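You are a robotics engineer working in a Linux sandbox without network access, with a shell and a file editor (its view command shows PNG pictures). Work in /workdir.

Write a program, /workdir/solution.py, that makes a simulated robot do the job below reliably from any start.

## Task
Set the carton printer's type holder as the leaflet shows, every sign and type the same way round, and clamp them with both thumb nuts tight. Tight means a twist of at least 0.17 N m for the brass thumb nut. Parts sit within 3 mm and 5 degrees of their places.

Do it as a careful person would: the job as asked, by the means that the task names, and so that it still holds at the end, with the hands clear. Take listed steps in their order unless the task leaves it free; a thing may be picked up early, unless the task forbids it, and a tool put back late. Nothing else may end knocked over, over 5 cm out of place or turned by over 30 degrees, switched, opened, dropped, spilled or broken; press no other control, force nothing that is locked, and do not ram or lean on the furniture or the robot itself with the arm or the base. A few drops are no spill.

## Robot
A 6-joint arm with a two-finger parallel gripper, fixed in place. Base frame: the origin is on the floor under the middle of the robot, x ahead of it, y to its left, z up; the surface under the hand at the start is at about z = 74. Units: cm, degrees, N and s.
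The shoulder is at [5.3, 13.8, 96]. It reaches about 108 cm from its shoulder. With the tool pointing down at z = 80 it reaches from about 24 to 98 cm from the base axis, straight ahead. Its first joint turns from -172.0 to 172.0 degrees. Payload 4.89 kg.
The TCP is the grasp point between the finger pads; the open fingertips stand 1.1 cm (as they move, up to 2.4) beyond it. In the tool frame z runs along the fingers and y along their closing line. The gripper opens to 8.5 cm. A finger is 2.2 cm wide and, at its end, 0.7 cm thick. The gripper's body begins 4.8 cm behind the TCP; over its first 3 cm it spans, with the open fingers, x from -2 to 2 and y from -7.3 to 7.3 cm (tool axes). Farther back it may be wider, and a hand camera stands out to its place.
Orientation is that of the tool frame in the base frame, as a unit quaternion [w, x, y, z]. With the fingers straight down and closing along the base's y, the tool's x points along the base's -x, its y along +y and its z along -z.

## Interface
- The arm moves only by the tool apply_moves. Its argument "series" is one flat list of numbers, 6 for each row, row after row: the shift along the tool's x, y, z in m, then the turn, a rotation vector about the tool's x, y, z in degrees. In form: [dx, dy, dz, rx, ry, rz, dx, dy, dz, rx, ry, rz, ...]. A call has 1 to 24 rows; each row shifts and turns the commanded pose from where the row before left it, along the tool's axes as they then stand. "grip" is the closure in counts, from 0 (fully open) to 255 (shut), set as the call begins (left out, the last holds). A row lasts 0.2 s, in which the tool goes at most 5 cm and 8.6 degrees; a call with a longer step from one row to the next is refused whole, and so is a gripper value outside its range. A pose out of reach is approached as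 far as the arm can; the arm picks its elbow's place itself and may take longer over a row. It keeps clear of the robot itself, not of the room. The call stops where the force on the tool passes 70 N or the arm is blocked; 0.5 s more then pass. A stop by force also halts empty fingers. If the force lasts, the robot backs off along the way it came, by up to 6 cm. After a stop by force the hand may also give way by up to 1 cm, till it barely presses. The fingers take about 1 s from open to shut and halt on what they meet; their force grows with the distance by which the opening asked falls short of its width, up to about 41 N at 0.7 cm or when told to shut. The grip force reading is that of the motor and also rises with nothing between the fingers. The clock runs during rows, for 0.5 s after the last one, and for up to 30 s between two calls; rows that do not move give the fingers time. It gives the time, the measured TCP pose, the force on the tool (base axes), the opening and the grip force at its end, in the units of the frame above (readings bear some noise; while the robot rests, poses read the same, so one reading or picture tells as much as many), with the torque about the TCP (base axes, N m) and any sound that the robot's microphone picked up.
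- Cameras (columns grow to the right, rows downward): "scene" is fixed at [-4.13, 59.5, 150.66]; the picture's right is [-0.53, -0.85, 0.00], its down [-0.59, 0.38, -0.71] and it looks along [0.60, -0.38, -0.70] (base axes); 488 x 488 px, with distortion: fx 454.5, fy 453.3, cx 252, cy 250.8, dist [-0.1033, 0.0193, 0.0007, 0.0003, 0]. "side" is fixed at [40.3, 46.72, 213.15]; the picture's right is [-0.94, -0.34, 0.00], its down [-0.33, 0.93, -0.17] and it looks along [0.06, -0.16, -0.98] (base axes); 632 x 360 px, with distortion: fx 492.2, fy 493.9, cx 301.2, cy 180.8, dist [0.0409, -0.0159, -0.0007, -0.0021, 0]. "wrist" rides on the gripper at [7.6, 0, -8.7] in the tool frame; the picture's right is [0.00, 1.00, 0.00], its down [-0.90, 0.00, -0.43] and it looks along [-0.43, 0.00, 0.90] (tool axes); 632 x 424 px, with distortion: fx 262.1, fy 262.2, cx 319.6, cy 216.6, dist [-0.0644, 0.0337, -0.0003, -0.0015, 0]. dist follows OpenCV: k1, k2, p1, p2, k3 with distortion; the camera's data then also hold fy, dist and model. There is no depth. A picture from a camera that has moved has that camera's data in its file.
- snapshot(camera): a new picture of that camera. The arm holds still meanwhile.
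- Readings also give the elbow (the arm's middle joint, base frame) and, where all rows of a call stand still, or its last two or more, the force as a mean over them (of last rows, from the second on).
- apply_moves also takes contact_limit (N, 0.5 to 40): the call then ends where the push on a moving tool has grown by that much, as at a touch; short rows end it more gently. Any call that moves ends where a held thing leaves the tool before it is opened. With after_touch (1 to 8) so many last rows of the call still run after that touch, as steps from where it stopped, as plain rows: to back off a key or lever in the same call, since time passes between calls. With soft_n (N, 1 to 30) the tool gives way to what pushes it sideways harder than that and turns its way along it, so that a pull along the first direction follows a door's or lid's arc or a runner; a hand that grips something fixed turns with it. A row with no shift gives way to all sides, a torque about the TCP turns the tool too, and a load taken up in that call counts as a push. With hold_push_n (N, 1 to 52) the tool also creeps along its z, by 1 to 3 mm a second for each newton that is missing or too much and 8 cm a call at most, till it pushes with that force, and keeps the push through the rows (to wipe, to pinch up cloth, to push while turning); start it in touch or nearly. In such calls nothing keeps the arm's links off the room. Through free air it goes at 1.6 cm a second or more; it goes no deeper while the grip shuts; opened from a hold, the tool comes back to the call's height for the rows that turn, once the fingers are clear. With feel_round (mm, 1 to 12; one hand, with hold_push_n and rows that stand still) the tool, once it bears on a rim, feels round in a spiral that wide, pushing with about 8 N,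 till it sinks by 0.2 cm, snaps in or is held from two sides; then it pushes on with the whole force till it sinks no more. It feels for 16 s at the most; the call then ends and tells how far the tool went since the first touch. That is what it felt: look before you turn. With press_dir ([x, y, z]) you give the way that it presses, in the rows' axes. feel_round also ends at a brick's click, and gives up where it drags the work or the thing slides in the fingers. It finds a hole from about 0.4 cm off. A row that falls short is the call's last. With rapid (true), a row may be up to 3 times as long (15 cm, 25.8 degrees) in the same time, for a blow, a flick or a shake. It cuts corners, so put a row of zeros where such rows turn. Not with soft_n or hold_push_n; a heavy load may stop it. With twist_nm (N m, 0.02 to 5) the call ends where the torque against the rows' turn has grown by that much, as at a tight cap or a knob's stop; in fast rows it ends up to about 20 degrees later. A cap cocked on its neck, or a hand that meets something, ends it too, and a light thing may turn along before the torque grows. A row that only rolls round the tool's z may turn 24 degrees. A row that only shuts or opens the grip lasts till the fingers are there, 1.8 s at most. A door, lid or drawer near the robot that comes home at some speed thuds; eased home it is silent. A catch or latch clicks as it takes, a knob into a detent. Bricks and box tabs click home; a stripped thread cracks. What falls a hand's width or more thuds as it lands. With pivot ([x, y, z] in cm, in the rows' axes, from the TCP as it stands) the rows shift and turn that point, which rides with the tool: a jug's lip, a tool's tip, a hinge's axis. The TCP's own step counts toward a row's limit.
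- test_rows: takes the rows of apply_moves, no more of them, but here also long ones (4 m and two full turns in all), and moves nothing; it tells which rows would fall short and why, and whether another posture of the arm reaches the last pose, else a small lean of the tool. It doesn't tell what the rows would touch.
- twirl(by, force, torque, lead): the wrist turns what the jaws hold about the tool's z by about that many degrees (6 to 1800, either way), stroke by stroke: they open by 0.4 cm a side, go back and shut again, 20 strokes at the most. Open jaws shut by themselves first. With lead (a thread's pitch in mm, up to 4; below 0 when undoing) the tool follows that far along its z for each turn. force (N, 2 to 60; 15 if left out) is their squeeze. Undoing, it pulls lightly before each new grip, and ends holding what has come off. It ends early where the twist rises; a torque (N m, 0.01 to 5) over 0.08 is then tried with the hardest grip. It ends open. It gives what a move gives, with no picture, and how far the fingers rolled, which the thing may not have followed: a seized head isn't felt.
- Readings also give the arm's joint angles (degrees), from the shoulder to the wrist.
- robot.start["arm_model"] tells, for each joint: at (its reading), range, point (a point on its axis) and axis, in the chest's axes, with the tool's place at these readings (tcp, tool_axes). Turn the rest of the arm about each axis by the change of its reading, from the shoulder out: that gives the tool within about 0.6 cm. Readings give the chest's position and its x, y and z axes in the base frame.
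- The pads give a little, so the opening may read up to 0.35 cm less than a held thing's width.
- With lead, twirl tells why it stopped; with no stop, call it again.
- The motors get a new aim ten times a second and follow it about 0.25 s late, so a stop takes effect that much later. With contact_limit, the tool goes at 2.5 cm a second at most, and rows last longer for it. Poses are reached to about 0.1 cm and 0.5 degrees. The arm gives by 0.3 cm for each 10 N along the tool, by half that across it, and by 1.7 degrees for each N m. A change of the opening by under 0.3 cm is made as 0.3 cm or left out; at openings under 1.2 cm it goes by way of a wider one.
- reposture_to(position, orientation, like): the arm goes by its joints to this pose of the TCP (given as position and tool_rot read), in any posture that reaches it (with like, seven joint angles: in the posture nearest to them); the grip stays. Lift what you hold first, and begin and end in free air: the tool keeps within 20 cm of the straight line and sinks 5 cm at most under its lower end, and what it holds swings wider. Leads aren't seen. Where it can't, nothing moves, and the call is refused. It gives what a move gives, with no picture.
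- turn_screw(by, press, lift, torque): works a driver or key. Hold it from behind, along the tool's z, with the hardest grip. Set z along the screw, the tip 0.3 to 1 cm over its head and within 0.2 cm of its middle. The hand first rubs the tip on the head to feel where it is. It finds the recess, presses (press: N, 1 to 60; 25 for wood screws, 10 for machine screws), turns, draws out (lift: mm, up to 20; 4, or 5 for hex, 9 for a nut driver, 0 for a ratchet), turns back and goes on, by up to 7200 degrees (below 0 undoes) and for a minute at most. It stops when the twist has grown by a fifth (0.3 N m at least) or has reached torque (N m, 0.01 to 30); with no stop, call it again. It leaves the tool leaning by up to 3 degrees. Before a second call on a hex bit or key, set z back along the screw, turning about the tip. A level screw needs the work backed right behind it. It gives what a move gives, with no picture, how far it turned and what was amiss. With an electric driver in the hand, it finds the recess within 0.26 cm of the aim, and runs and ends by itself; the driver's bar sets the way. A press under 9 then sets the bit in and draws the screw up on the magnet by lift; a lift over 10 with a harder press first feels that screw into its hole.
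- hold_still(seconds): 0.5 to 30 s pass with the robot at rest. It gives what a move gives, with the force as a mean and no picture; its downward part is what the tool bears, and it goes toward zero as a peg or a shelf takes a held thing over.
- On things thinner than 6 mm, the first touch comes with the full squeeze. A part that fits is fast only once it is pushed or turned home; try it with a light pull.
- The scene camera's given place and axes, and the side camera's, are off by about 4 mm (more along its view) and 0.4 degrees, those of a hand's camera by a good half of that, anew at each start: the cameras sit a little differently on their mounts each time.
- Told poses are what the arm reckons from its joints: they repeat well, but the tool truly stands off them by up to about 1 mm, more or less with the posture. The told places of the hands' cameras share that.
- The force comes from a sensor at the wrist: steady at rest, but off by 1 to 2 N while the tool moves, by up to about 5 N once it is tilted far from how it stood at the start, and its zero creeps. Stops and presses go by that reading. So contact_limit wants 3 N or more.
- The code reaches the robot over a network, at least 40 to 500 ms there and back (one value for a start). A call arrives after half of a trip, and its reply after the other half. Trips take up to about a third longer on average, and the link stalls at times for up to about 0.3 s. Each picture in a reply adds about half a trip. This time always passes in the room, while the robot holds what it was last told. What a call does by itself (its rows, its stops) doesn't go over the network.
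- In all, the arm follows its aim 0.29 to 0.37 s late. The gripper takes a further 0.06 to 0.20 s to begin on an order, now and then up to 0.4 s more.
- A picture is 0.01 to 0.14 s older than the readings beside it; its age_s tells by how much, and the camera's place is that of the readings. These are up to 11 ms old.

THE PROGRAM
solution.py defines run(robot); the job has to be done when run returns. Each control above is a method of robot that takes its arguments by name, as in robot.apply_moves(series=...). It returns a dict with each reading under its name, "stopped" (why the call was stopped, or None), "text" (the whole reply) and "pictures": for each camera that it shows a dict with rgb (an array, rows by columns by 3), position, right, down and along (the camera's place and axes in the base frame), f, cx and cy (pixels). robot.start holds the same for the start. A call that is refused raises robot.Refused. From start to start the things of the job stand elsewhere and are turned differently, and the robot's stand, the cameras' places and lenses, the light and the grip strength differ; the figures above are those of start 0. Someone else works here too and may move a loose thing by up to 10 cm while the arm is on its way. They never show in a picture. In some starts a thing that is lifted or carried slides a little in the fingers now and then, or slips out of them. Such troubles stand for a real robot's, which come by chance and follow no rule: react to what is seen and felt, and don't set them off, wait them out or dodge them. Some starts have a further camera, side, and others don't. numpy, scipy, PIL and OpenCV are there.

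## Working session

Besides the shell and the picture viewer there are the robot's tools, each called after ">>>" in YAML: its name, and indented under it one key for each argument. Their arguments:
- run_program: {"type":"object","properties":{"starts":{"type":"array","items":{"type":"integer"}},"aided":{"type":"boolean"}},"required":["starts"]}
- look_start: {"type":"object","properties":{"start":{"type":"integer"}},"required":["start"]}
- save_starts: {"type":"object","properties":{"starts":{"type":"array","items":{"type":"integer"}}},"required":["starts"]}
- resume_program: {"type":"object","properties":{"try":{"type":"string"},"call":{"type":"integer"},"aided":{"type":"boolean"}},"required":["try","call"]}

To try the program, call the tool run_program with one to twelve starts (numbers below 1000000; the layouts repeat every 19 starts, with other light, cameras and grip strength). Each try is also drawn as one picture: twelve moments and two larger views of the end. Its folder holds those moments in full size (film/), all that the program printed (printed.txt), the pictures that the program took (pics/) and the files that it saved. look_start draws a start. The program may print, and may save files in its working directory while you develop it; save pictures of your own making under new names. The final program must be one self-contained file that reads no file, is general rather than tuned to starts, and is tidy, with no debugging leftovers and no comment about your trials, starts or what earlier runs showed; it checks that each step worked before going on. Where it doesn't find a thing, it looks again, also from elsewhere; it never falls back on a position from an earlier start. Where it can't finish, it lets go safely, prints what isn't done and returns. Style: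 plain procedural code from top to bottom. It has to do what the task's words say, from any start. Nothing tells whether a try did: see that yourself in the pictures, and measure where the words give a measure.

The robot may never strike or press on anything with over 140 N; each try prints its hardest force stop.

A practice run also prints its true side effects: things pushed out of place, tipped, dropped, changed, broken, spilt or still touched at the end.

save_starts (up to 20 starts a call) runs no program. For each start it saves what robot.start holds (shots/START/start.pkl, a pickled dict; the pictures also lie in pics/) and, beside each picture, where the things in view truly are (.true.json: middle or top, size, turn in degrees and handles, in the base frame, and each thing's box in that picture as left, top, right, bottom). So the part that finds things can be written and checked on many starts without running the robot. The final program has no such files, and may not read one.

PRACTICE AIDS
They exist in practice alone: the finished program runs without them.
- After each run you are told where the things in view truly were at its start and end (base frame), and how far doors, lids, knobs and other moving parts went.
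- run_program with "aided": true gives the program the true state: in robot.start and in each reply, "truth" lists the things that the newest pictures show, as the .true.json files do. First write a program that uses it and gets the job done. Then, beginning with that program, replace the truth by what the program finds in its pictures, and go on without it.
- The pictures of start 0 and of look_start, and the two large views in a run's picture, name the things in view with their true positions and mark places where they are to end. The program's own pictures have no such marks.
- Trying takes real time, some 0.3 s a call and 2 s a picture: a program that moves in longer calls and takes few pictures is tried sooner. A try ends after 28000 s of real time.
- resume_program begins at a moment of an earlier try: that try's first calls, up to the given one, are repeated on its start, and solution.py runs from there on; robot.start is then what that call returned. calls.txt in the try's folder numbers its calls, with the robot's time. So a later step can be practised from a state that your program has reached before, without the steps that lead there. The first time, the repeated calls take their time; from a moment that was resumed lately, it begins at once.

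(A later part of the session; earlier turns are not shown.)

```bash
cd /workdir && ls && wc -l src/* && cat build.sh && cat src/a_head.py src/b_shapes.py
```

```text
a0.png
a1.png
a2.png
an1.py
an2.py
at.sh
base.py
base2.py
build.sh
cal_cam.pkl
cal_tool.pkl
dev.py
ds.py
ed.py
fit1.py
fit2.py
fit3.py
geo.py
k_diff.pkl
k_norm.pkl
lib.py
loc0.pkl
loc1.pkl
m8.py
m_scene_0.png
m_scene_1.png
m_scene_2.png
m_wrist_0.png
m_wrist_1.png
m_wrist_2.png
mont.py
o0.txt
o1.txt
pics
r15.sh
rp.py
runs
shots
show.sh
solution.py
src
src_v1
start0
t1.py
t10.py
t11.py
t12.py
t13.py
t14.py
t15.py
t16.py
t17.py
t18.py
t2.py
t3.py
t4.py
t5.py
t6.py
t7.py
t8.py
t8b.py
t9.py
ts.py
tv.py
  113 src/a_head.py
  162 src/b_shapes.py
  110 src/c_vision.py
  126 src/d_spot.py
  207 src/d_tumble.py
  126 src/e_arm.py
  175 src/f_look.py
  172 src/g_handle.py
  153 src/h_job.py
   52 src/x_dropstat.py
    2 src/x_notwirl.py
   58 src/z_dev.py
 1456 total
#!/bin/bash
# build.sh [final | extra dev files]
cd /workdir
cat src/[a-h]_*.py > lib.py
cp lib.py solution.py
if [ "$1" != final ]; then cat src/z_dev.py "$@" >> solution.py; fi
python -c "import solution" 
"""Sets the carton printer's type holder: three blocks, five types, the clamp bar and two thumb nuts.

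Units are cm, degrees and N. A pose is a 4 x 4 matrix whose origin lies in the middle of the thing's
underside; the y axis of the holder and of a piece points to the top of the sign.
"""
from functools import lru_cache
from itertools import product
from types import SimpleNamespace

import cv2
import numpy as np
from scipy.ndimage import gaussian_filter1d, map_coordinates
from scipy.optimize import least_squares
from scipy.spatial.transform import Rotation

TABLE = 74.0

# The pockets in the holder's frame, as the leaflet fills them. The T is a spare and stays where it is.
BLOCKS = {"umbrella": (-5.4, 3.2), "glass": (0.0, 3.2), "arrows": (5.4, 3.2)}
TYPES = {"2": (-6.4, -3.6), "F": (-3.2, -3.6), "7": (0.0, -3.6), "4": (3.2, -3.6), "R": (6.4, -3.6)}
POCKETS = {**BLOCKS, **TYPES}
PIECES = [*POCKETS, "T"]
NUTS = ["one nut", "other nut"]
PARTS = [*POCKETS, "bar", *NUTS]
PLATE = (13.5, 6.8)  # half the sides of the holder
STUDS = [(-11.6, -0.4), (11.6, -0.4)]

# Heights over the holder's underside.
POCKET_FLOOR, FRAME_TOP, BAR_SEAT, STUD_TOP = 1.1, 1.5, 1.9, 3.9
# Heights over a part's own underside.
PIECE_TOP, BAR_FLAT, BAR_TOP, NUT_TOP = 3.0, 0.8, 1.9, 1.4
NUT_RADIUS = 1.23

HEADROOM = 1.2        # what hand and load keep over all that they pass
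HOVER = TABLE + 10.0  # height of the TCP for a close look
TWIST = 0.32          # N m for the nuts, well over the 0.17 that count as tight
TILTS = (0, 15, -15, 30, -30)
TRIES = 10

# The wrist camera's axes (right, down, along) and place in the tool frame, as drawn.
CAMERA_AXES = np.array([[0.0, -0.9034, -0.4288], [1.0, 0.0, 0.0], [0.0, -0.4288, 0.9034]])
CAMERA_PLACE = np.array([7.6, 0.0, -8.7])

# Colour mixes that are high inside an outline and low outside it.
BLUE, WARM, ORANGE, DARK, PALE, BRASS = range(6)
MIXES = np.array([[-1, 0, 1], [1, 0, -1], [1.5, -1.5, 0], [-1, 0, 0], [1.6, 0, -1], [0.7, 0.3, -1.1]])

# Materials, and how they look beside the table's cloth: the logarithms of red over green, of green over blue
# and of the brightness, followed by how far each of these may be off.
CLOTH, PLASTIC, STEEL, WOOD, RUBBER, INK, YELLOW, OTHER = range(8)
TONES = np.array([[0.0, 0.0, -0.1, 0.08, 0.08, 2.0], [-0.17, -0.15, 0.0, 0.2, 0.13, 2.0], [0.13, 0.16, 0.3, 0.1, 0.11, 2.0],
                  [0.35, 0.53, -0.2, 0.13, 0.24, 2.0], [0.58, 0.49, 0.35, 0.16, 0.16, 1.3], [0.22, 0.2, -0.7, 0.25, 0.2, 0.65],
                  [0.3, 0.95, 0.0, 0.26, 0.5, 2.5]])


class Setback(Exception):
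    """An attempt has failed; the step can be tried again."""


class Unfinished(Exception):
    """A step cannot be done."""


# ---------------------------------------------------------------- poses

def pose(position, yaw=0.0):
    frame = np.eye(4)
    frame[:3, :3] = Rotation.from_euler("z", yaw, degrees=True).as_matrix()
    frame[:3, 3] = position
    return frame


def nudge(change):
    """The pose of a shift and a rotation vector, six numbers in all."""
    frame = pose(change[:3])
    frame[:3, :3] = Rotation.from_rotvec(change[3:6], degrees=True).as_matrix()
    return frame


def apply(frame, points):
    return np.asarray(points, float) @ frame[:3, :3].T + frame[:3, 3]


def local(frame, points):
    return (np.asarray(points, float) - frame[:3, 3]) @ frame[:3, :3]


def yaw_of(frame):
    return np.degrees(np.arctan2(frame[1, 0], frame[0, 0]))


def lean_of(frame):
    return np.degrees(np.arccos(min(1.0, abs(frame[2, 2]))))


def raised(frame):
    """Whether a thing lies on something other than the table."""
    return frame[2, 3] > TABLE + 0.3


def at_height(frame, height):
    return pose((0, 0, height - frame[2, 3])) @ frame


def wrap(angle, period=360.0):
    return (angle + period / 2) % period - period / 2


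def apart(first, second):
    """Distance of two poses, seen from above."""
    return np.hypot(*(first[:2, 3] - second[:2, 3]))


# ---------------------------------------------------------------- shapes

def arc(x, y, wide, high, start, end, count=14):
    angles = np.radians(np.linspace(start, end, count))
    return list(zip(x + wide * np.cos(angles), y + high * np.sin(angles)))


def oblong(x, y, half_x, half_y):
    return [(x - half_x, y - half_y), (x + half_x, y - half_y), (x + half_x, y + half_y), (x - half_x, y + half_y)]


def strokes(*lines, width=0.33):
    """Polygons that draw lines with flat ends and round joints."""
    polygons = []
    for line in lines:
        line = np.array(line, float)
        for a, b in zip(line, line[1:]):
            side = np.array([a[1] - b[1], b[0] - a[0]]) * width / 2 / np.linalg.norm(b - a)
            polygons.append([a + side, b + side, b - side, a - side])
        polygons += [arc(*joint, width / 2, width / 2, 0, 360) for joint in line[1:-1]]
    return polygons


def arrow(x):
    return [oblong(x, -0.25, 0.21, 0.77), [(x - 0.66, 0.5), (x + 0.66, 0.5), (x, 1.7)]]


# The signs as they stand on the pieces, mirrored for printing.
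SIGNS = {
    "umbrella": [arc(0, 0.3, 1.78, 1.37, 0, 180)] + strokes([(0, 0.4)] + arc(0.35, -1.2, 0.35, 0.35, 180, 360)),
    "glass": [[(-0.97, 1.67)] + arc(0, 0.85, 0.97, 1.0, 180, 360) + [(0.97, 1.67)], oblong(0, -1.55, 0.8, 0.16)]
    + strokes([(0, 0), (0, -1.5)]),
    "arrows": arrow(-0.9) + arrow(0.9) + [oblong(0, -1.5, 1.7, 0.2)],
    "2": strokes(arc(0, 0.5, 0.62, 0.62, 0, 220) + [(0.63, -1.08), (-0.8, -1.08)]),
    "F": strokes([(-0.85, 1.07), (0.6, 1.07), (0.6, -1.25)], [(-0.45, 0.08), (0.6, 0.08)]),
    "7": strokes([(0.77, 1.07), (-0.7, 1.07), (0.27, -1.13)]),
    "4": strokes([(-0.3, 1.27), (-0.3, -1.25)], [(-0.25, 1.1), (0.7, -0.38), (-0.85, -0.38)]),
    "R": strokes([(0.57, -1.25), (0.57, 1.08)] + arc(-0.1, 0.54, 0.53, 0.54, 90, 270) + [(0.57, 0.0)],
                 [(-0.1, 0.0), (-0.67, -1.17)]),
    "T": strokes([(-0.85, 1.08), (0.85, 1.08)], [(0, 1.08), (0, -1.25)]),
}


def half_body(name):
    """Half the sides of a piece's body; its foot stands out by 0.4 along y."""
    return (2.4, 2.2) if name in BLOCKS else (1.4, 1.8)


def paint(layers, radius, scale, yaw=0.0):
    """A square picture of (polygon, value) layers; x runs along the columns and y along the rows."""
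    half = int(radius * scale)
    canvas = np.zeros((4 * (2 * half + 1),) * 2, np.float32)
    turn = pose((0, 0, 0), yaw)[:2, :2]
    for polygon, value in layers:
        corners = (np.array(polygon) @ turn.T * scale + half + 0.5) * 4 - 0.5
        cv2.fillPoly(canvas, [np.round(corners * 16).astype(np.int32)], value, shift=4)
    return cv2.resize(canvas, (2 * half + 1,) * 2, interpolation=cv2.INTER_AREA)


def rim(polygon, near, far, mix, spacing, hollow=False, margin=0.2):
    """Edge points round an upright prism, as rows of x, y, normal, height where that side faces the
    camera, height where it faces away (nan: not to be seen) and colour mix."""
    rows = []
    corners = np.array(polygon, float)
    for a, b in zip(corners, np.roll(corners, -1, axis=0)):
        length = np.linalg.norm(b - a)
        if length > 2 * margin:
            along = (b - a) / length
            normal = np.array([along[1], -along[0]]) * (-1 if hollow else 1)
            count = max(1, round((length - 2 * margin) / spacing))
            for step in margin + (np.arange(count) + 0.5) / count * (length - 2 * margin):
                rows.append([*(a + along * step), *normal, near, far, mix])
    return np.array(rows)


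@lru_cache(None)
def piece_edges(name):
    scale = 50
    ink = paint([(polygon, 1.0) for polygon in SIGNS[name]], 2.2, scale)
    slope_y, slope_x = np.gradient(cv2.GaussianBlur(ink, None, 2.5))
    slope = np.hypot(slope_x, slope_y)
    rows = []
    for contour in cv2.findContours((ink > 0.5).astype(np.uint8), cv2.RETR_LIST, cv2.CHAIN_APPROX_NONE)[0]:
        for u, v in contour[::8, 0]:
            if slope[v, u] > 0.9 * slope.max():
                normal = -np.array([slope_x[v, u], slope_y[v, u]]) / slope[v, u]
                rows.append([*(np.array([u, v]) - len(ink) // 2 + 0.3 * normal) / scale, *normal, 2.83, PIECE_TOP, DARK])
    x, y = half_body(name)
    return np.vstack([rows, rim(oblong(0, 0, x - 0.09, y - 0.09), 2.78, 2.79, ORANGE, 0.2),
                      rim(oblong(0, 0, x, y + 0.4), 0.05, np.nan, WARM, 0.2)])


def pocket_outlines():
    return [oblong(*POCKETS[name], half_body(name)[0] + 0.08, half_body(name)[1] + 0.48) for name in POCKETS]


@lru_cache(None)
def holder_edges():
    return np.vstack([rim(oblong(0, 0, 8.4, 6.4), FRAME_TOP, FRAME_TOP, BLUE, 0.35)]
                     + [rim(pocket, FRAME_TOP, FRAME_TOP, BLUE, 0.4, True, 0.5) for pocket in pocket_outlines()])


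def ring(x, radius, near, far, mix, count):
    return np.array([[x + radius * c, radius * s, c, s, near, far, mix] for c, s in arc(0, 0, 1, 1, 0, 360, count + 1)[1:]])


@lru_cache(None)
def bar_edges():
    return np.vstack([rim(oblong(0, 0, 12.8, 1.3), BAR_FLAT, BAR_FLAT, PALE, 0.5, margin=0.4)]
                     + [ring(x, 0.35, BAR_FLAT, BAR_FLAT, DARK, 20) for x, _ in STUDS])


@lru_cache(None)
def nut_edges():
    return ring(0, NUT_RADIUS, 0.4, NUT_TOP, BRASS, 48)


def boxes_of(name, frame):
    """The room that a thing takes, as boxes of pose, low corner and high corner."""
    if name == "leaflet":
        return [(frame @ nudge((0, 0, 0, -26, 0, 0)), (-23.5, -0.5, -10), (23.5, 15, 31))]
    if name == "holder":
        blocks = [(0, 0, *PLATE, POCKET_FLOOR), (0, 0, 8.4, 6.4, FRAME_TOP)]
        blocks += [(*stud, half, half, top) for stud in STUDS for half, top in ((0.7, BAR_SEAT), (0.3, STUD_TOP))]
    elif name == "bar":
        blocks = [(0, 0, 12.8, 1.3, BAR_FLAT), (0, 0, 7.0, 0.3, BAR_TOP)]
    elif name in NUTS:
        blocks = [(0, 0, 1.15, 1.15, NUT_TOP)]
    else:
        x, y = half_body(name)
        blocks = [(0, 0, x, y, PIECE_TOP), (0, 0, x, y + 0.4, 0.8)]
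    return [(frame, (x - half_x, y - half_y, 0), (x + half_x, y + half_y, top)) for x, y, half_x, half_y, top in blocks]


def fingertips(gap):
    """How far the fingertips stand beyond the TCP."""
    return np.interp(gap, [2.2, 3.6, 4.8, 5.5, 6.5, 7.5, 8.5], [2.38, 2.28, 2.09, 1.98, 1.73, 1.42, 1.05])


def hand_boxes(tool, gap):
    """Pads, their backs, knuckles, palm and, last of all, the camera."""
    tip, half = fingertips(gap), gap / 2
    side = [(1.1, half, half + 0.7, tip - 3.8, tip), (0.8, half, half + 1.35, tip - 4.3, tip - 0.6),
            (1.9, half, min(half + 4.5, 7.3), -8.0, tip - 4.2)]
    boxes = [(tool, (-x, min(sign * a, sign * b), back), (x, max(sign * a, sign * b), front))
             for x, a, b, back, front in side for sign in (-1, 1)]
    return boxes + [(tool, (-3.8, -4, -16), (3.8, 4, -5.6)), (tool, (4, -3.5, -13), (10.5, 3.5, -7))]


def undersides(boxes):
    """Points spread over the lower faces of level boxes."""
    unit = np.stack(np.meshgrid(np.linspace(0, 1, 6), np.linspace(0, 1, 4), [0.0]), -1).reshape(-1, 3)
    return np.vstack([apply(frame, low + (unit + (0, 0, frame[2, 2] < 0)) * np.subtract(high, low))
                      for frame, low, high in boxes])


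def clearance(points, boxes):
    """The least distance from the points to the boxes, below zero inside one."""
    gaps = [np.maximum(low - local(frame, points), local(frame, points) - high).max(1).min() for frame, low, high in boxes]
    return min(gaps, default=99.0)
```

```bash
cd /workdir && cat src/c_vision.py
```

```text
# ---------------------------------------------------------------- pictures

def make_view(picture):
    """A picture with its camera's pose and lens, and the boxes that are known to block the view."""
    axes = np.column_stack([picture[key] for key in ("right", "down", "along")])
    frame = pose(picture["position"])
    frame[:3, :3] = Rotation.from_matrix(axes).as_matrix()
    return SimpleNamespace(
        rgb=np.asarray(picture["rgb"], np.float32), frame=frame, solids=[],
        focal=np.array([picture["f"], picture.get("fy", picture["f"])]),
        centre=np.array([picture["cx"], picture["cy"]]), lens=picture.get("dist", [0.0] * 5))


def project(view, points, frame=None):
    seen = local(view.frame if frame is None else frame, points)
    depth = np.maximum(seen[..., 2], 0.1)
    x, y = np.clip(seen[..., 0] / depth, -2, 2), np.clip(seen[..., 1] / depth, -2, 2)
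    k1, k2, p1, p2, k3 = view.lens
    square = x * x + y * y
    capped = np.minimum(square, 2.5)
    gain = 1 + capped * (k1 + capped * (k2 + capped * k3))
    bent = np.stack([x * gain + 2 * p1 * x * y + p2 * (square + 2 * x * x),
                     y * gain + p1 * (square + 2 * y * y) + 2 * p2 * x * y], -1)
    return bent * view.focal + view.centre


def visible(view, points, solids=()):
    """Which points lie inside the picture with no box (pose, low corner, high corner) in the way."""
    pixels = project(view, points)
    free = (pixels > 4).all(-1) & (pixels < np.array(view.rgb.shape[1::-1]) - 5).all(-1)
    for frame, low, high in [*view.solids, *solids]:
        eye = local(frame, view.frame[:3, 3])
        rays = local(frame, points) - eye + 1e-9
        first, second = (low - eye) / rays, (high - eye) / rays
        enter, leave = np.minimum(first, second).max(-1), np.maximum(first, second).min(-1)
        free &= (enter > leave) | (enter > 1) | (leave < 0)
    return free


def plan_view(view, middle, height, radius, scale):
    """The picture laid out on a level plane round a place; returns colours, validity and the grid."""
    steps = np.arange(-int(radius * scale), int(radius * scale) + 1) / scale
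    grid = np.stack(np.broadcast_arrays(middle[0] + steps[None], middle[1] + steps[:, None], height), -1)
    pixels = project(view, grid).astype(np.float32)
    shrink = view.focal[0] / (view.frame[2, 3] - height) / scale
    source = cv2.GaussianBlur(view.rgb, None, max(0.3, 0.35 * shrink))
    colours = cv2.remap(source, pixels[..., 0], pixels[..., 1], cv2.INTER_LINEAR, borderMode=cv2.BORDER_REPLICATE)
    return colours, visible(view, grid), grid


def find_edges(view, edges, frame, reach, solids=()):
    """Looks across each visible edge point of a model, up to reach pixels, for the step in its colour mix."""
    normals = np.column_stack([edges[:, 2:4], np.zeros(len(edges))])
    facing = ((local(frame, view.frame[:3, 3])[:2] - edges[:, :2]) * edges[:, 2:4]).sum(1) > 0
    points = np.column_stack([edges[:, :2], np.where(facing, edges[:, 4], edges[:, 5])])
    keep = np.isfinite(points[:, 2])
    keep[keep] = visible(view, apply(frame, points[keep]), solids)
    points, normals, mixes = points[keep], normals[keep], edges[keep, 6].astype(int)
    pixels = project(view, apply(frame, points))
    along = project(view, apply(frame, points + 0.05 * np.cross(normals, [0, 0, 1]))) - pixels
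    along /= np.linalg.norm(along, axis=1, keepdims=True) + 1e-9
    across = along[:, ::-1] * [-1, 1]
    across *= np.sign(((project(view, apply(frame, points + 0.05 * normals)) - pixels) * across).sum(1))[:, None]
    steps = np.arange(-reach - 1.5, reach + 1.6, 0.25)
    spots = (pixels[:, None, None] + steps[:, None, None] * across[:, None, None]
             + np.array([-1.0, 0.0, 1.0])[:, None] * along[:, None, None])
    colours = np.stack([map_coordinates(view.rgb[..., band], [spots[..., 1], spots[..., 0]], order=1, mode="nearest")
                        for band in range(3)], -1).mean(2)
    profiles = (colours * MIXES[mixes][:, None]).sum(-1)
    fall = -4 * gaussian_filter1d(profiles, 2.8, axis=1, order=1, mode="nearest")
    peak = 6 + fall[:, 6:-6].argmax(1)
    before, top, after = (fall[np.arange(len(peak)), peak + shift] for shift in (-1, 0, 1))
    good = (top >= before) & (top >= after) & (top > 0.8 + 0.02 * colours.mean((1, 2)))
    offset = steps[peak] + 0.125 * (before - after) / np.minimum(before - 2 * top + after, -1e-6)
    return SimpleNamespace(points=points[good], pixels=(pixels + offset[:, None] * across)[good],
                           across=across[good], mixes=mixes[good], tried=mixes)


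def misses(view, found, frame, camera=None):
    """How far, in pixels, the model's edge points lie outside the edges found."""
    return ((project(view, apply(frame, found.points), camera) - found.pixels) * found.across).sum(1)


def fit(view, edges, frame, play, reaches=(5, 3, 2), solids=()):
    """Moves a model till its edges lie on those of the picture. play gives, for each of the six
    freedoms in the model's axes, how far it may be off. Returns the pose and the share of edges that agree,
    of the dark ones if the model has any."""
    play = np.array(play, float)
    free = np.flatnonzero(play)
    values = np.zeros(len(free) + len(MIXES))

    def moved(values):
        change = np.zeros(6)
        change[free] = values[:len(free)] * play[free]
        return frame @ nudge(change)

    def errors(values):
        bloom = 0.3 * values[len(free):]
        return np.concatenate([(misses(view, found, moved(values)) + bloom[found.mixes]) / 0.4, values])

    for reach in reaches:
        found = find_edges(view, edges, moved(values), reach, solids)
        if len(found.points) < 8:
            return frame, 0.0
        values = least_squares(errors, values, loss="cauchy", f_scale=1.5, max_nfev=25).x
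    telling = DARK if DARK in edges[:, 6] else edges[0, 6]
    agree = found.mixes[np.abs(errors(values)[:len(found.points)]) < 2.2]
    return moved(values), np.sum(agree == telling) / max(np.sum(found.tried == telling), 12)
```

```bash
cd /workdir && cat src/d_spot.py src/d_tumble.py
```

```text
# ---------------------------------------------------------------- spotting things

def warmth(colours):
    """Below zero on the blue table, far below on the holder's frame, high on rubber, wood and brass."""
    return (colours[..., 0] - colours[..., 2]) / (colours[..., 0] + colours[..., 2] + 12)


def paleness(colours):
    """High on all that is warmer or lighter than the table."""
    return warmth(colours) + 0.25 * np.log(colours[..., 0] + 12)


def orangeness(colours):
    return np.clip((colours[..., 0] - colours[..., 1]) / (colours[..., 1] + 60), 0.0, 0.3)


def shape_of(name):
    """How a thing looks from above: (polygon, value) layers, of which the first is the whole patch."""
    if name in PIECES:
        x, y = half_body(name)
        return [(oblong(0, 0, x - 0.2, y - 0.2), 1.0)] + [(polygon, 0.0) for polygon in SIGNS[name]]
    return {
        "block": [(oblong(0, 0, 3.0, 2.8), 0.0), (oblong(0, 0, 2.3, 2.1), 1.0), (oblong(0, 0, 1.2, 1.5), 0.6)],
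        "type": [(oblong(0, 0, 2.0, 2.4), 0.0), (oblong(0, 0, 1.3, 1.7), 1.0), (oblong(0, 0, 0.6, 1.1), 0.7)],
        "holder": [(oblong(0, 0, 15, 8.3), 0.0), (oblong(0, 0, *PLATE), 0.4), (oblong(0, 0, 8.4, 6.4), -1.0)]
        + [(pocket, 0.4) for pocket in pocket_outlines()],
        "bar": [(oblong(0, 0, 14, 2.3), 0.0), (oblong(0, 0, 12.8, 1.35), 1.0)],
        "nut": [(arc(0, 0, radius, radius, 0, 360), value) for radius, value in ((2.3, 0.0), (1.35, 1.0), (0.3, 0.5))],
        "leaflet": [(oblong(0, 0, 24, 2.5), 0.0), (oblong(0, 1.25, 21, 1.25), 1.0)],
    }[name]


@lru_cache(None)
def patterns(names, step, scale):
    """The named shapes at every turn: their labels, and their pixel values and masks as matrices."""
    radius = max(np.linalg.norm(shape_of(name)[0][0], axis=1).max() for name in names)
    labels = [(name, yaw) for name in names for yaw in range(0, 360, step)]
    values = np.array([paint(shape_of(name), radius, scale, yaw).ravel() for name, yaw in labels])
    masks = np.array([paint([(shape_of(name)[0][0], 1.0)], radius, scale, yaw).ravel() > 0.9 for name, yaw in labels])
    return labels, values * masks, masks.astype(np.float32)


def match(feature, valid, seeds, grid, names, step, least, share):
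    """Correlates turned shapes with a plan view at the seed pixels. Returns (score, name, pose) for
    scores over least, best first and no two on one spot; share is how much of a shape has to be in view."""
    labels, values, masks = patterns(tuple(names), step, round(1 / (grid[0, 1, 0] - grid[0, 0, 0]), 2))
    side = round(np.sqrt(values.shape[1]))
    windows, holes = (np.lib.stride_tricks.sliding_window_view(np.pad(layer.astype(np.float32), side // 2), (side, side))
                      for layer in ((feature - feature.mean()) * valid, valid))
    spots, hits = np.argwhere(seeds & valid), []
    for first in range(0, len(spots), 400):
        rows, columns = spots[first:first + 400].T
        patch, seen = (layer[rows, columns].reshape(len(rows), -1) for layer in (windows, holes))
        count = seen @ masks.T + 1e-3
        total, wanted = patch @ masks.T, seen @ values.T
        spread = (patch ** 2 @ masks.T - total ** 2 / count) * (seen @ (values ** 2).T - wanted ** 2 / count)
        scores = (patch @ values.T - total * wanted / count) / np.sqrt(np.maximum(spread, 1e-3))
        scores *= count > share * masks.sum(1)
        hits += zip(scores.max(1), scores.argmax(1), grid[rows, columns])
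    found = []
    for score, index, place in sorted(hits, key=lambda hit: -hit[0]):
        if score > least and all(np.hypot(*(place - other[:3, 3])[:2]) > 2.3 for _, _, other in found):
            found.append((score, labels[index][0], pose((*place[:2], TABLE), labels[index][1])))
    return found


def stands_out(feature, near, far):
    """By how much a spot of radius near pixels lies above its surroundings of radius far."""
    return cv2.blur(feature, (2 * near + 1,) * 2) - cv2.blur(feature, (2 * far + 1,) * 2)


def strongest(values, valid, count):
    return valid & (values >= np.sort(np.where(valid, values, -np.inf), axis=None)[-count:][0])


def spot_holder(view, middle, radius):
    colours, valid, grid = plan_view(view, middle, TABLE + FRAME_TOP, radius, 2.0)
    feature = warmth(colours)
    near_frame = strongest(-stands_out(feature, 1, 7), valid, 1500)
    return [frame for _, _, frame in match(feature, valid, near_frame, grid, ["holder"], 3, 0.55, 0.5)]


def spot_leaflet(view, holder):
    """Sightings of the leaflet's lower edge, behind the holder; y points to its back."""
    colours, valid, grid = plan_view(view, apply(holder, (0, 16, 0)), TABLE, 45, 1.5)
    place = local(holder, grid)
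    seeds = (np.abs(place[..., 0]) < 22) & (np.abs(place[..., 1] - 18) < 12)
    return [frame for _, _, frame in match(paleness(colours), valid, seeds, grid, ["leaflet"], 2, 0.8, 0.7)
            if abs(wrap(yaw_of(frame) - yaw_of(holder))) < 50]


def spot_pieces(view, middle, radius, base):
    """The pieces that stand at about the height base, by name."""
    colours, valid, grid = plan_view(view, middle, base + PIECE_TOP - 0.15, radius, 4.0)
    feature = orangeness(colours)
    seeds = cv2.blur((feature > 0.07).astype(np.float32), (11, 11)) > 0.45
    found = []
    for _, _, rough in match(feature, valid, seeds, grid, ["block", "type"], 10, 0.6, 0.8):
        colours, seen, close = plan_view(view, rough[:2, 3], base + PIECE_TOP - 0.08, 3.6, 10.0)
        near = np.linalg.norm(close[..., :2] - rough[:2, 3], axis=-1) < 0.55
        for score, name, frame in match(np.log(colours[..., 0] + 30), seen, near, close, PIECES, 4, 0.66, 0.9)[:1]:
            frame, share = fit(view, piece_edges(name), at_height(frame, base), (0.3, 0.3, 0, 0, 0, 4), (3, 2))
            if share > 0.6:
                found.append((score * share, name, frame))
    return {name: frame for _, name, frame in sorted(found, key=lambda sighting: sighting[0])}


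def spot_bar(view, middle, radius, base):
    colours, valid, grid = plan_view(view, middle, base + BAR_FLAT, radius, 2.5)
    feature = paleness(colours)
    ridge = strongest(stands_out(feature, 2, 6), valid, 2500)
    for _, _, frame in match(feature, valid, ridge, grid, ["bar"], 2, 0.75, 0.5)[:3]:
        frame, share = fit(view, bar_edges(), at_height(frame, base), (0.4, 0.4, 0, 0, 0, 2), (6, 3, 2))
        if share > 0.4:
            return {"bar": frame}
    return {}


def spot_nuts(view, middle, radius, base):
    colours, valid, grid = plan_view(view, middle, base + 1.0, radius, 6.0)
    feature = paleness(colours)
    fits = [fit(view, nut_edges(), at_height(frame, base), (0.3, 0.3, 0, 0, 0, 0), (4, 2))
            for _, _, frame in match(feature, valid, stands_out(feature, 5, 13) > 0.15, grid, ["nut"], 360, 0.78, 0.85)]
    return [frame for frame, share in fits if share > 0.5]


# ---------------------------------------------------------------- things that lie any way round

def within(polygons, points):
    mask = paint([(polygon, 1.0) for polygon in polygons], 14, 12)
    index = np.clip(np.round(points[..., :2] * 12).astype(int) + len(mask) // 2, 0, len(mask) - 1)
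    return mask[index[..., 1], index[..., 0]] > 0.5


def material_at(name, points):
    """What a thing is made of at points of its own frame."""
    if name in PIECES:
        return np.where(points[:, 2] < 2.65, WOOD, np.where(within(SIGNS[name], points), INK, RUBBER))
    if name == "holder":
        blue = (points[:, 2] > POCKET_FLOOR + 0.05) & (np.abs(points[:, 0]) < 9) & ~within(pocket_outlines(), points)
        return np.where(blue, PLASTIC, STEEL)
    return np.full(len(points), STEEL if name == "bar" else YELLOW if name in NUTS else OTHER)


@lru_cache(None)
def skin(name, spacing):
    """Points spread over a part's surface, measured from its middle, with their outward areas and their materials."""
    if name in NUTS:
        prisms = [(arc(0, 0, radius, radius, 0, 360, 13)[1:], low, high)
                  for radius, low, high in ((0.7, 0.0, 0.2), (NUT_RADIUS, 0.2, NUT_TOP))]
    elif name == "bar":
        prisms = [(oblong(0, 0, 12.8, 1.3), 0.0, BAR_FLAT), (oblong(0, 0, 7.0, 0.3), BAR_FLAT, BAR_TOP)]
    else:
        x, y = half_body(name)
        prisms = [(oblong(0, 0, x, y + 0.4), 0.0, 0.8), (oblong(0, 0, x, y), 0.8, 2.85)]

    def spread(low, high):
        count = max(1, round((high - low) / spacing))
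        return low + (np.arange(count) + 0.5) / count * (high - low), (high - low) / count

    rows = []
    for polygon, low, high in prisms:
        corners = np.array(polygon)
        (xs, wide), (ys, long), (zs, tall) = map(spread, (*corners.min(0), low), (*corners.max(0), high))
        cap = np.array(list(product(xs, ys)))
        rows += [(x, y, z, 0, 0, way * wide * long) for x, y in cap[within([polygon], cap)] for z, way in ((low, -1), (high, 1))]
        for a, b in zip(corners, np.roll(corners, -1, axis=0)):
            steps, step = spread(0, np.linalg.norm(b - a))
            x, y = (b - a) / np.linalg.norm(b - a)
            rows += [(a[0] + x * along, a[1] + y * along, z, y * step * tall, -x * step * tall, 0) for along in steps for z in zs]
    points, areas = np.hsplit(np.array(rows, np.float32), 2)
    ways = Rotation.random(600, 0).apply((0, 0, 1))
    shown = ways @ areas.T > 0
    for reach in (0.0, 0.15, 0.3, 0.5, 0.8, 1.2):
        probes = points + 0.05 * np.sign(areas) + reach * ways[:, None]
        for polygon, low, high in prisms:
            beyond = (points[:, 2] + 0.01 * np.sign(areas[:, 2]) < low) | (points[:, 2] + 0.01 * np.sign(areas[:, 2]) > high) | (areas[:, 2] != 0)
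            shown &= ~(within([polygon], probes) & (low < probes[..., 2]) & (probes[..., 2] < high) & beyond)
    bare = shown.any(0)
    lift = np.float32((0, 0, top_of(name) / 2))
    corners = np.float32([(*corner, z) for polygon, low, high in prisms for corner in polygon for z in (low, high)])
    return SimpleNamespace(points=points[bare] - lift, areas=areas[bare], materials=material_at(name, points[bare]),
                           hull=np.vstack([points[bare], corners]) - lift, ways=ways, shown=shown[:, bare])


def top_of(name):
    return NUT_TOP if name in NUTS else BAR_TOP if name == "bar" else PIECE_TOP


def evidence(view, things):
    """Compares a picture, straightened, with the known things. For each pixel it gives their depth, and by how much
    each material would explain its colour better than they do."""
    lens = np.array([[200.0, 0, 250], [0, 200, 165], [0, 0, 1]])
    pixels = np.stack([*np.meshgrid(np.arange(500), np.arange(330)), np.ones((330, 500))], -1)
    eye, rays = view.frame[:3, 3], pixels @ np.linalg.inv(lens).T @ view.frame[:3, :3].T
    depth = (TABLE - eye[2]) / np.minimum(rays[..., 2], -0.01)
    known = np.where(depth < 50, CLOTH, OTHER)
    for name, (frame, low, high) in [(name, box) for name in things for box in boxes_of(name, things[name])] + [
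            ("hand", box) for box in view.solids]:
        start, ways = local(frame, eye), rays @ frame[:3, :3] + 1e-9
        first, second = (low - start) / ways, (high - start) / ways
        enter = np.minimum(first, second).max(-1)
        hit = (enter < np.maximum(first, second).min(-1)) & (0 < enter) & (enter < depth)
        depth[hit], known[hit] = enter[hit], material_at(name, start + ways[hit] * enter[hit, None])
    source = project(view, eye + rays).astype(np.float32)
    colours = cv2.remap(cv2.GaussianBlur(view.rgb, None, 0.8), source[..., 0], source[..., 1], cv2.INTER_LINEAR)
    known[~colours.any(-1)] = OTHER
    tones = np.log(colours + 6) @ np.array([[1, -1, 0], [0, 1, -1], [0, 1, 0]]).T
    tones -= np.median(tones[known == CLOTH], axis=0)
    fits = np.array([1 / (1 + np.sum(((tones - tone[:3]) / tone[3:]) ** 2, -1) ** 2) for tone in TONES])
    strange = (known == OTHER) | (known == CLOTH) & (cv2.blur(fits[CLOTH], (5, 5)) < 0.6)
    known[cv2.morphologyEx(np.uint8(strange), cv2.MORPH_OPEN, cv2.getStructuringElement(cv2.MORPH_ELLIPSE, (91, 91))) > 0] = OTHER
    gains = (fits - np.maximum(0.15, np.take_along_axis(fits, np.minimum(known, len(fits) - 1)[None], 0))) * (known != OTHER)
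    gains[:, [0, -1]] = gains[:, :, [0, -1]] = 0
    return SimpleNamespace(eye=eye, lens=lens @ view.frame[:3, :3].T, depth=depth.astype(np.float32),
                           gains=gains.astype(np.float32))


def ground_map(things, middle):
    """Heights of the table and the known things round a place, a pixel to the millimetre."""
    layers = []
    for name, thing in things.items():
        for frame, low, high in boxes_of(name, thing) if name != "leaflet" else []:
            corners = apply(frame, list(product(*zip(low, high))))
            outline = cv2.convexHull(np.float32(corners[:, :2] - middle))[:, 0]
            layers.append((corners[:, 2].max(), outline, corners[:, 2].max()))
    for pocket in pocket_outlines():
        outline = apply(things["holder"], [(*corner, 0) for corner in pocket])[:, :2] - middle
        layers.append((TABLE + FRAME_TOP + 0.01, outline, TABLE + POCKET_FLOOR))
    heights = paint([(outline, height - TABLE) for _, outline, height in sorted(layers, key=lambda layer: layer[0])], 40, 10)
    return TABLE + cv2.erode(heights, np.ones((3, 3)))


def rate(shape, turns, places, ground, middle, sights):
    """Lays a part on the ground at each turn and place. Returns where its middle comes to lie, and the area by which
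    it explains the pictures better, less a little for lying high."""
    count = len(turns)
    hull = (turns.reshape(-1, 3) @ shape.hull.T).reshape(count, 3, -1)
    cells = np.clip((hull[:, :2] + (places[:, :2, None] - middle[:, None])) * 10 + len(ground) / 2, 0, len(ground) - 1).astype(int)
    rests = (ground[cells[:, 1], cells[:, 0]] - hull[:, 2]).max(1)
    places = np.column_stack([places[:, :2], np.maximum(places[:, 2], rests)])
    total = np.zeros(count)
    for sight in sights:
        seen = ((sight.lens @ turns).astype(np.float32).reshape(-1, 3) @ shape.points.T).reshape(count, 3, -1)
        seen += ((places - sight.eye) @ sight.lens.T)[..., None]
        depth = np.maximum(seen[:, 2], 1)
        rows, columns = (np.clip(seen[:, axis] / depth + 0.5, 0, size - 1).astype(int)
                         for axis, size in zip((1, 0), sight.depth.shape))
        eyes = np.einsum("nij,ni->nj", turns, sight.eye - places).astype(np.float32)
        areas = np.maximum(eyes @ shape.areas.T - (shape.points * shape.areas).sum(1), 0) / depth
        areas *= shape.shown[(eyes @ shape.ways.T).argmax(1)]
        total += (areas * sight.gains[shape.materials, rows, columns] * (depth < sight.depth[rows, columns] + 0.3)).sum(1)
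    size = np.linalg.norm(shape.areas, axis=1).sum() / 4
    return places, total / len(sights) / size - 0.1 * np.minimum(places[:, 2] - rests, 0.5)


def collar_depth(view, top):
    """How dark the thin ring round a nut's hole is, which shows only when the nut lies upside down."""
    colours, valid, grid = plan_view(view, top, top[2], 1.4, 25)
    light = np.log(colours[..., :2].sum(-1) + 12)
    central = np.linalg.norm(grid - top, axis=-1) < 0.45
    hole = grid[central][cv2.GaussianBlur(light, None, 4)[central].argmin()]
    dents = cv2.morphologyEx(light, cv2.MORPH_BLACKHAT, cv2.getStructuringElement(cv2.MORPH_ELLIPSE, (9, 9)))
    return dents[np.abs(np.linalg.norm(grid - hole, axis=-1) - 0.72) < 0.12].mean() if valid[central].all() else np.nan


def resting_turn(name, turn, middle, views):
    """The exact resting position, if the part is near one; outlines say little on the lean of a nut or the roll of the bar."""
    yaw, pitch, roll = Rotation.from_matrix(turn).as_euler("ZYX", degrees=True)
    if name in NUTS and abs(turn[2, 2]) > 0.85:
        pitch, roll = 0, 180 * (np.nanmedian([collar_depth(view, middle + (0, 0, NUT_TOP / 2)) for view in views]) > 0.04)
    elif name == "bar":
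        pitch *= abs(pitch) > 1.5
        roll = 0 if abs(roll) < 25 else 132 * np.sign(roll) if abs(roll) > 100 else roll
    elif turn[2, 2] > 0.99:
        pitch = roll = 0
    else:
        return turn
    return Rotation.from_euler("ZYX", (yaw, pitch, roll), degrees=True).as_matrix()


def locate(name, views, things, middle):
    """The pose in which a part best explains what the pictures show besides the known things, and its rating.
    Many random poses are improved step by step, and fewer are kept each time."""
    rng = np.random.default_rng(0)
    sights, ground = [evidence(view, things) for view in views], ground_map(things, middle)
    fine = 0.14 if name in NUTS else 0.4 if name == "bar" else 0.28
    cells = np.array(list(product(*[np.arange(-20, 20.1, 0.5)] * 2, np.arange(0.7, 6.5)))) + (*middle, TABLE)
    votes = 0
    for sight in sights:
        seen = (cells - sight.eye) @ sight.lens.T
        gains = cv2.blur(sight.gains[np.unique(skin(name, fine).materials)].max(0), (11, 11))
        votes += map_coordinates(gains, (seen[:, 1::-1] / seen[:, 2:]).T, order=0)
    places = cells[rng.choice(np.argsort(-votes)[:800 if name == "bar" else 200], 12000)]
    sides = Rotation.create_group("O").as_matrix()
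    others = np.vstack([sides, Rotation.from_rotvec(np.kron(np.arange(15, 360, 15)[:, None], np.eye(3)), degrees=True).as_matrix()])
    turns = Rotation.from_euler("z", rng.uniform(0, 360, (len(places), 1)), degrees=True).as_matrix() @ rng.choice(sides, len(places))
    turns[::2] = Rotation.random(len(places) // 2, rng).as_matrix()
    lever = np.abs(skin(name, fine).points).max(0)
    lever = np.hypot(np.roll(lever, 1), np.roll(lever, -1))

    def rated(turns, places, spacing):
        parts = [rate(skin(name, spacing), turns[first:first + 200], places[first:first + 200], ground, middle, sights)
                 for first in range(0, len(turns), 200)]
        return map(np.concatenate, zip(*parts))

    places, ratings = rated(turns, places, 2.5 * fine)
    for keep, stride in [(300, 0.6), (200, 0.5), (120, 0.4), (60, 0.4), (30, 0.3), (20, 0.25), (8, None),
                         (200, 0.2), (100, 0.2), (40, 0.2), (20, 0.2), (10, 0.15), (6, 0.12), (4, 0.1), (3, 0.07), (2, 0.05), (2, 0.04)]:
        best = np.argsort(-ratings)[:keep]
        turns, places = turns[best, None], places[best, None]
        if stride is None:
            turns, places = turns @ others, places + np.zeros((len(others), 3))
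        else:
            jolts = rng.normal(0, stride, (keep, max(12, 900 // keep), 6))
            jolts *= rng.random(jolts.shape) < 0.6
            jolts[:, 0] = 0
            swings = Rotation.from_rotvec((jolts[..., 3:] / lever).reshape(-1, 3)).as_matrix().reshape(keep, -1, 3, 3)
            turns, places = turns @ swings, places + (turns @ (jolts[..., :3] * (4 if name == "bar" else 1, 1, 1))[..., None])[..., 0]
            places[:, 1::3, 2] = TABLE
        brood = turns.shape[1]
        turns = turns.reshape(-1, 3, 3)
        places, ratings = rated(turns, places.reshape(-1, 3), fine if keep < 50 else 2.5 * fine)
        if stride is not None:
            best = np.arange(keep) * brood + ratings.reshape(keep, brood).argmax(1)
            turns, places, ratings = turns[best], places[best], ratings[best]
    best = ratings.argmax()
    turn = resting_turn(name, turns[best], places[best], views)
    frame = pose(next(rated(turn[None], places[best, None] - (0, 0, 0.5 * (turn != turns[best]).any()), fine))[0])
    frame[:3, :3] = turn
    return frame @ pose((0, 0, -top_of(name) / 2)), ratings[best]
```

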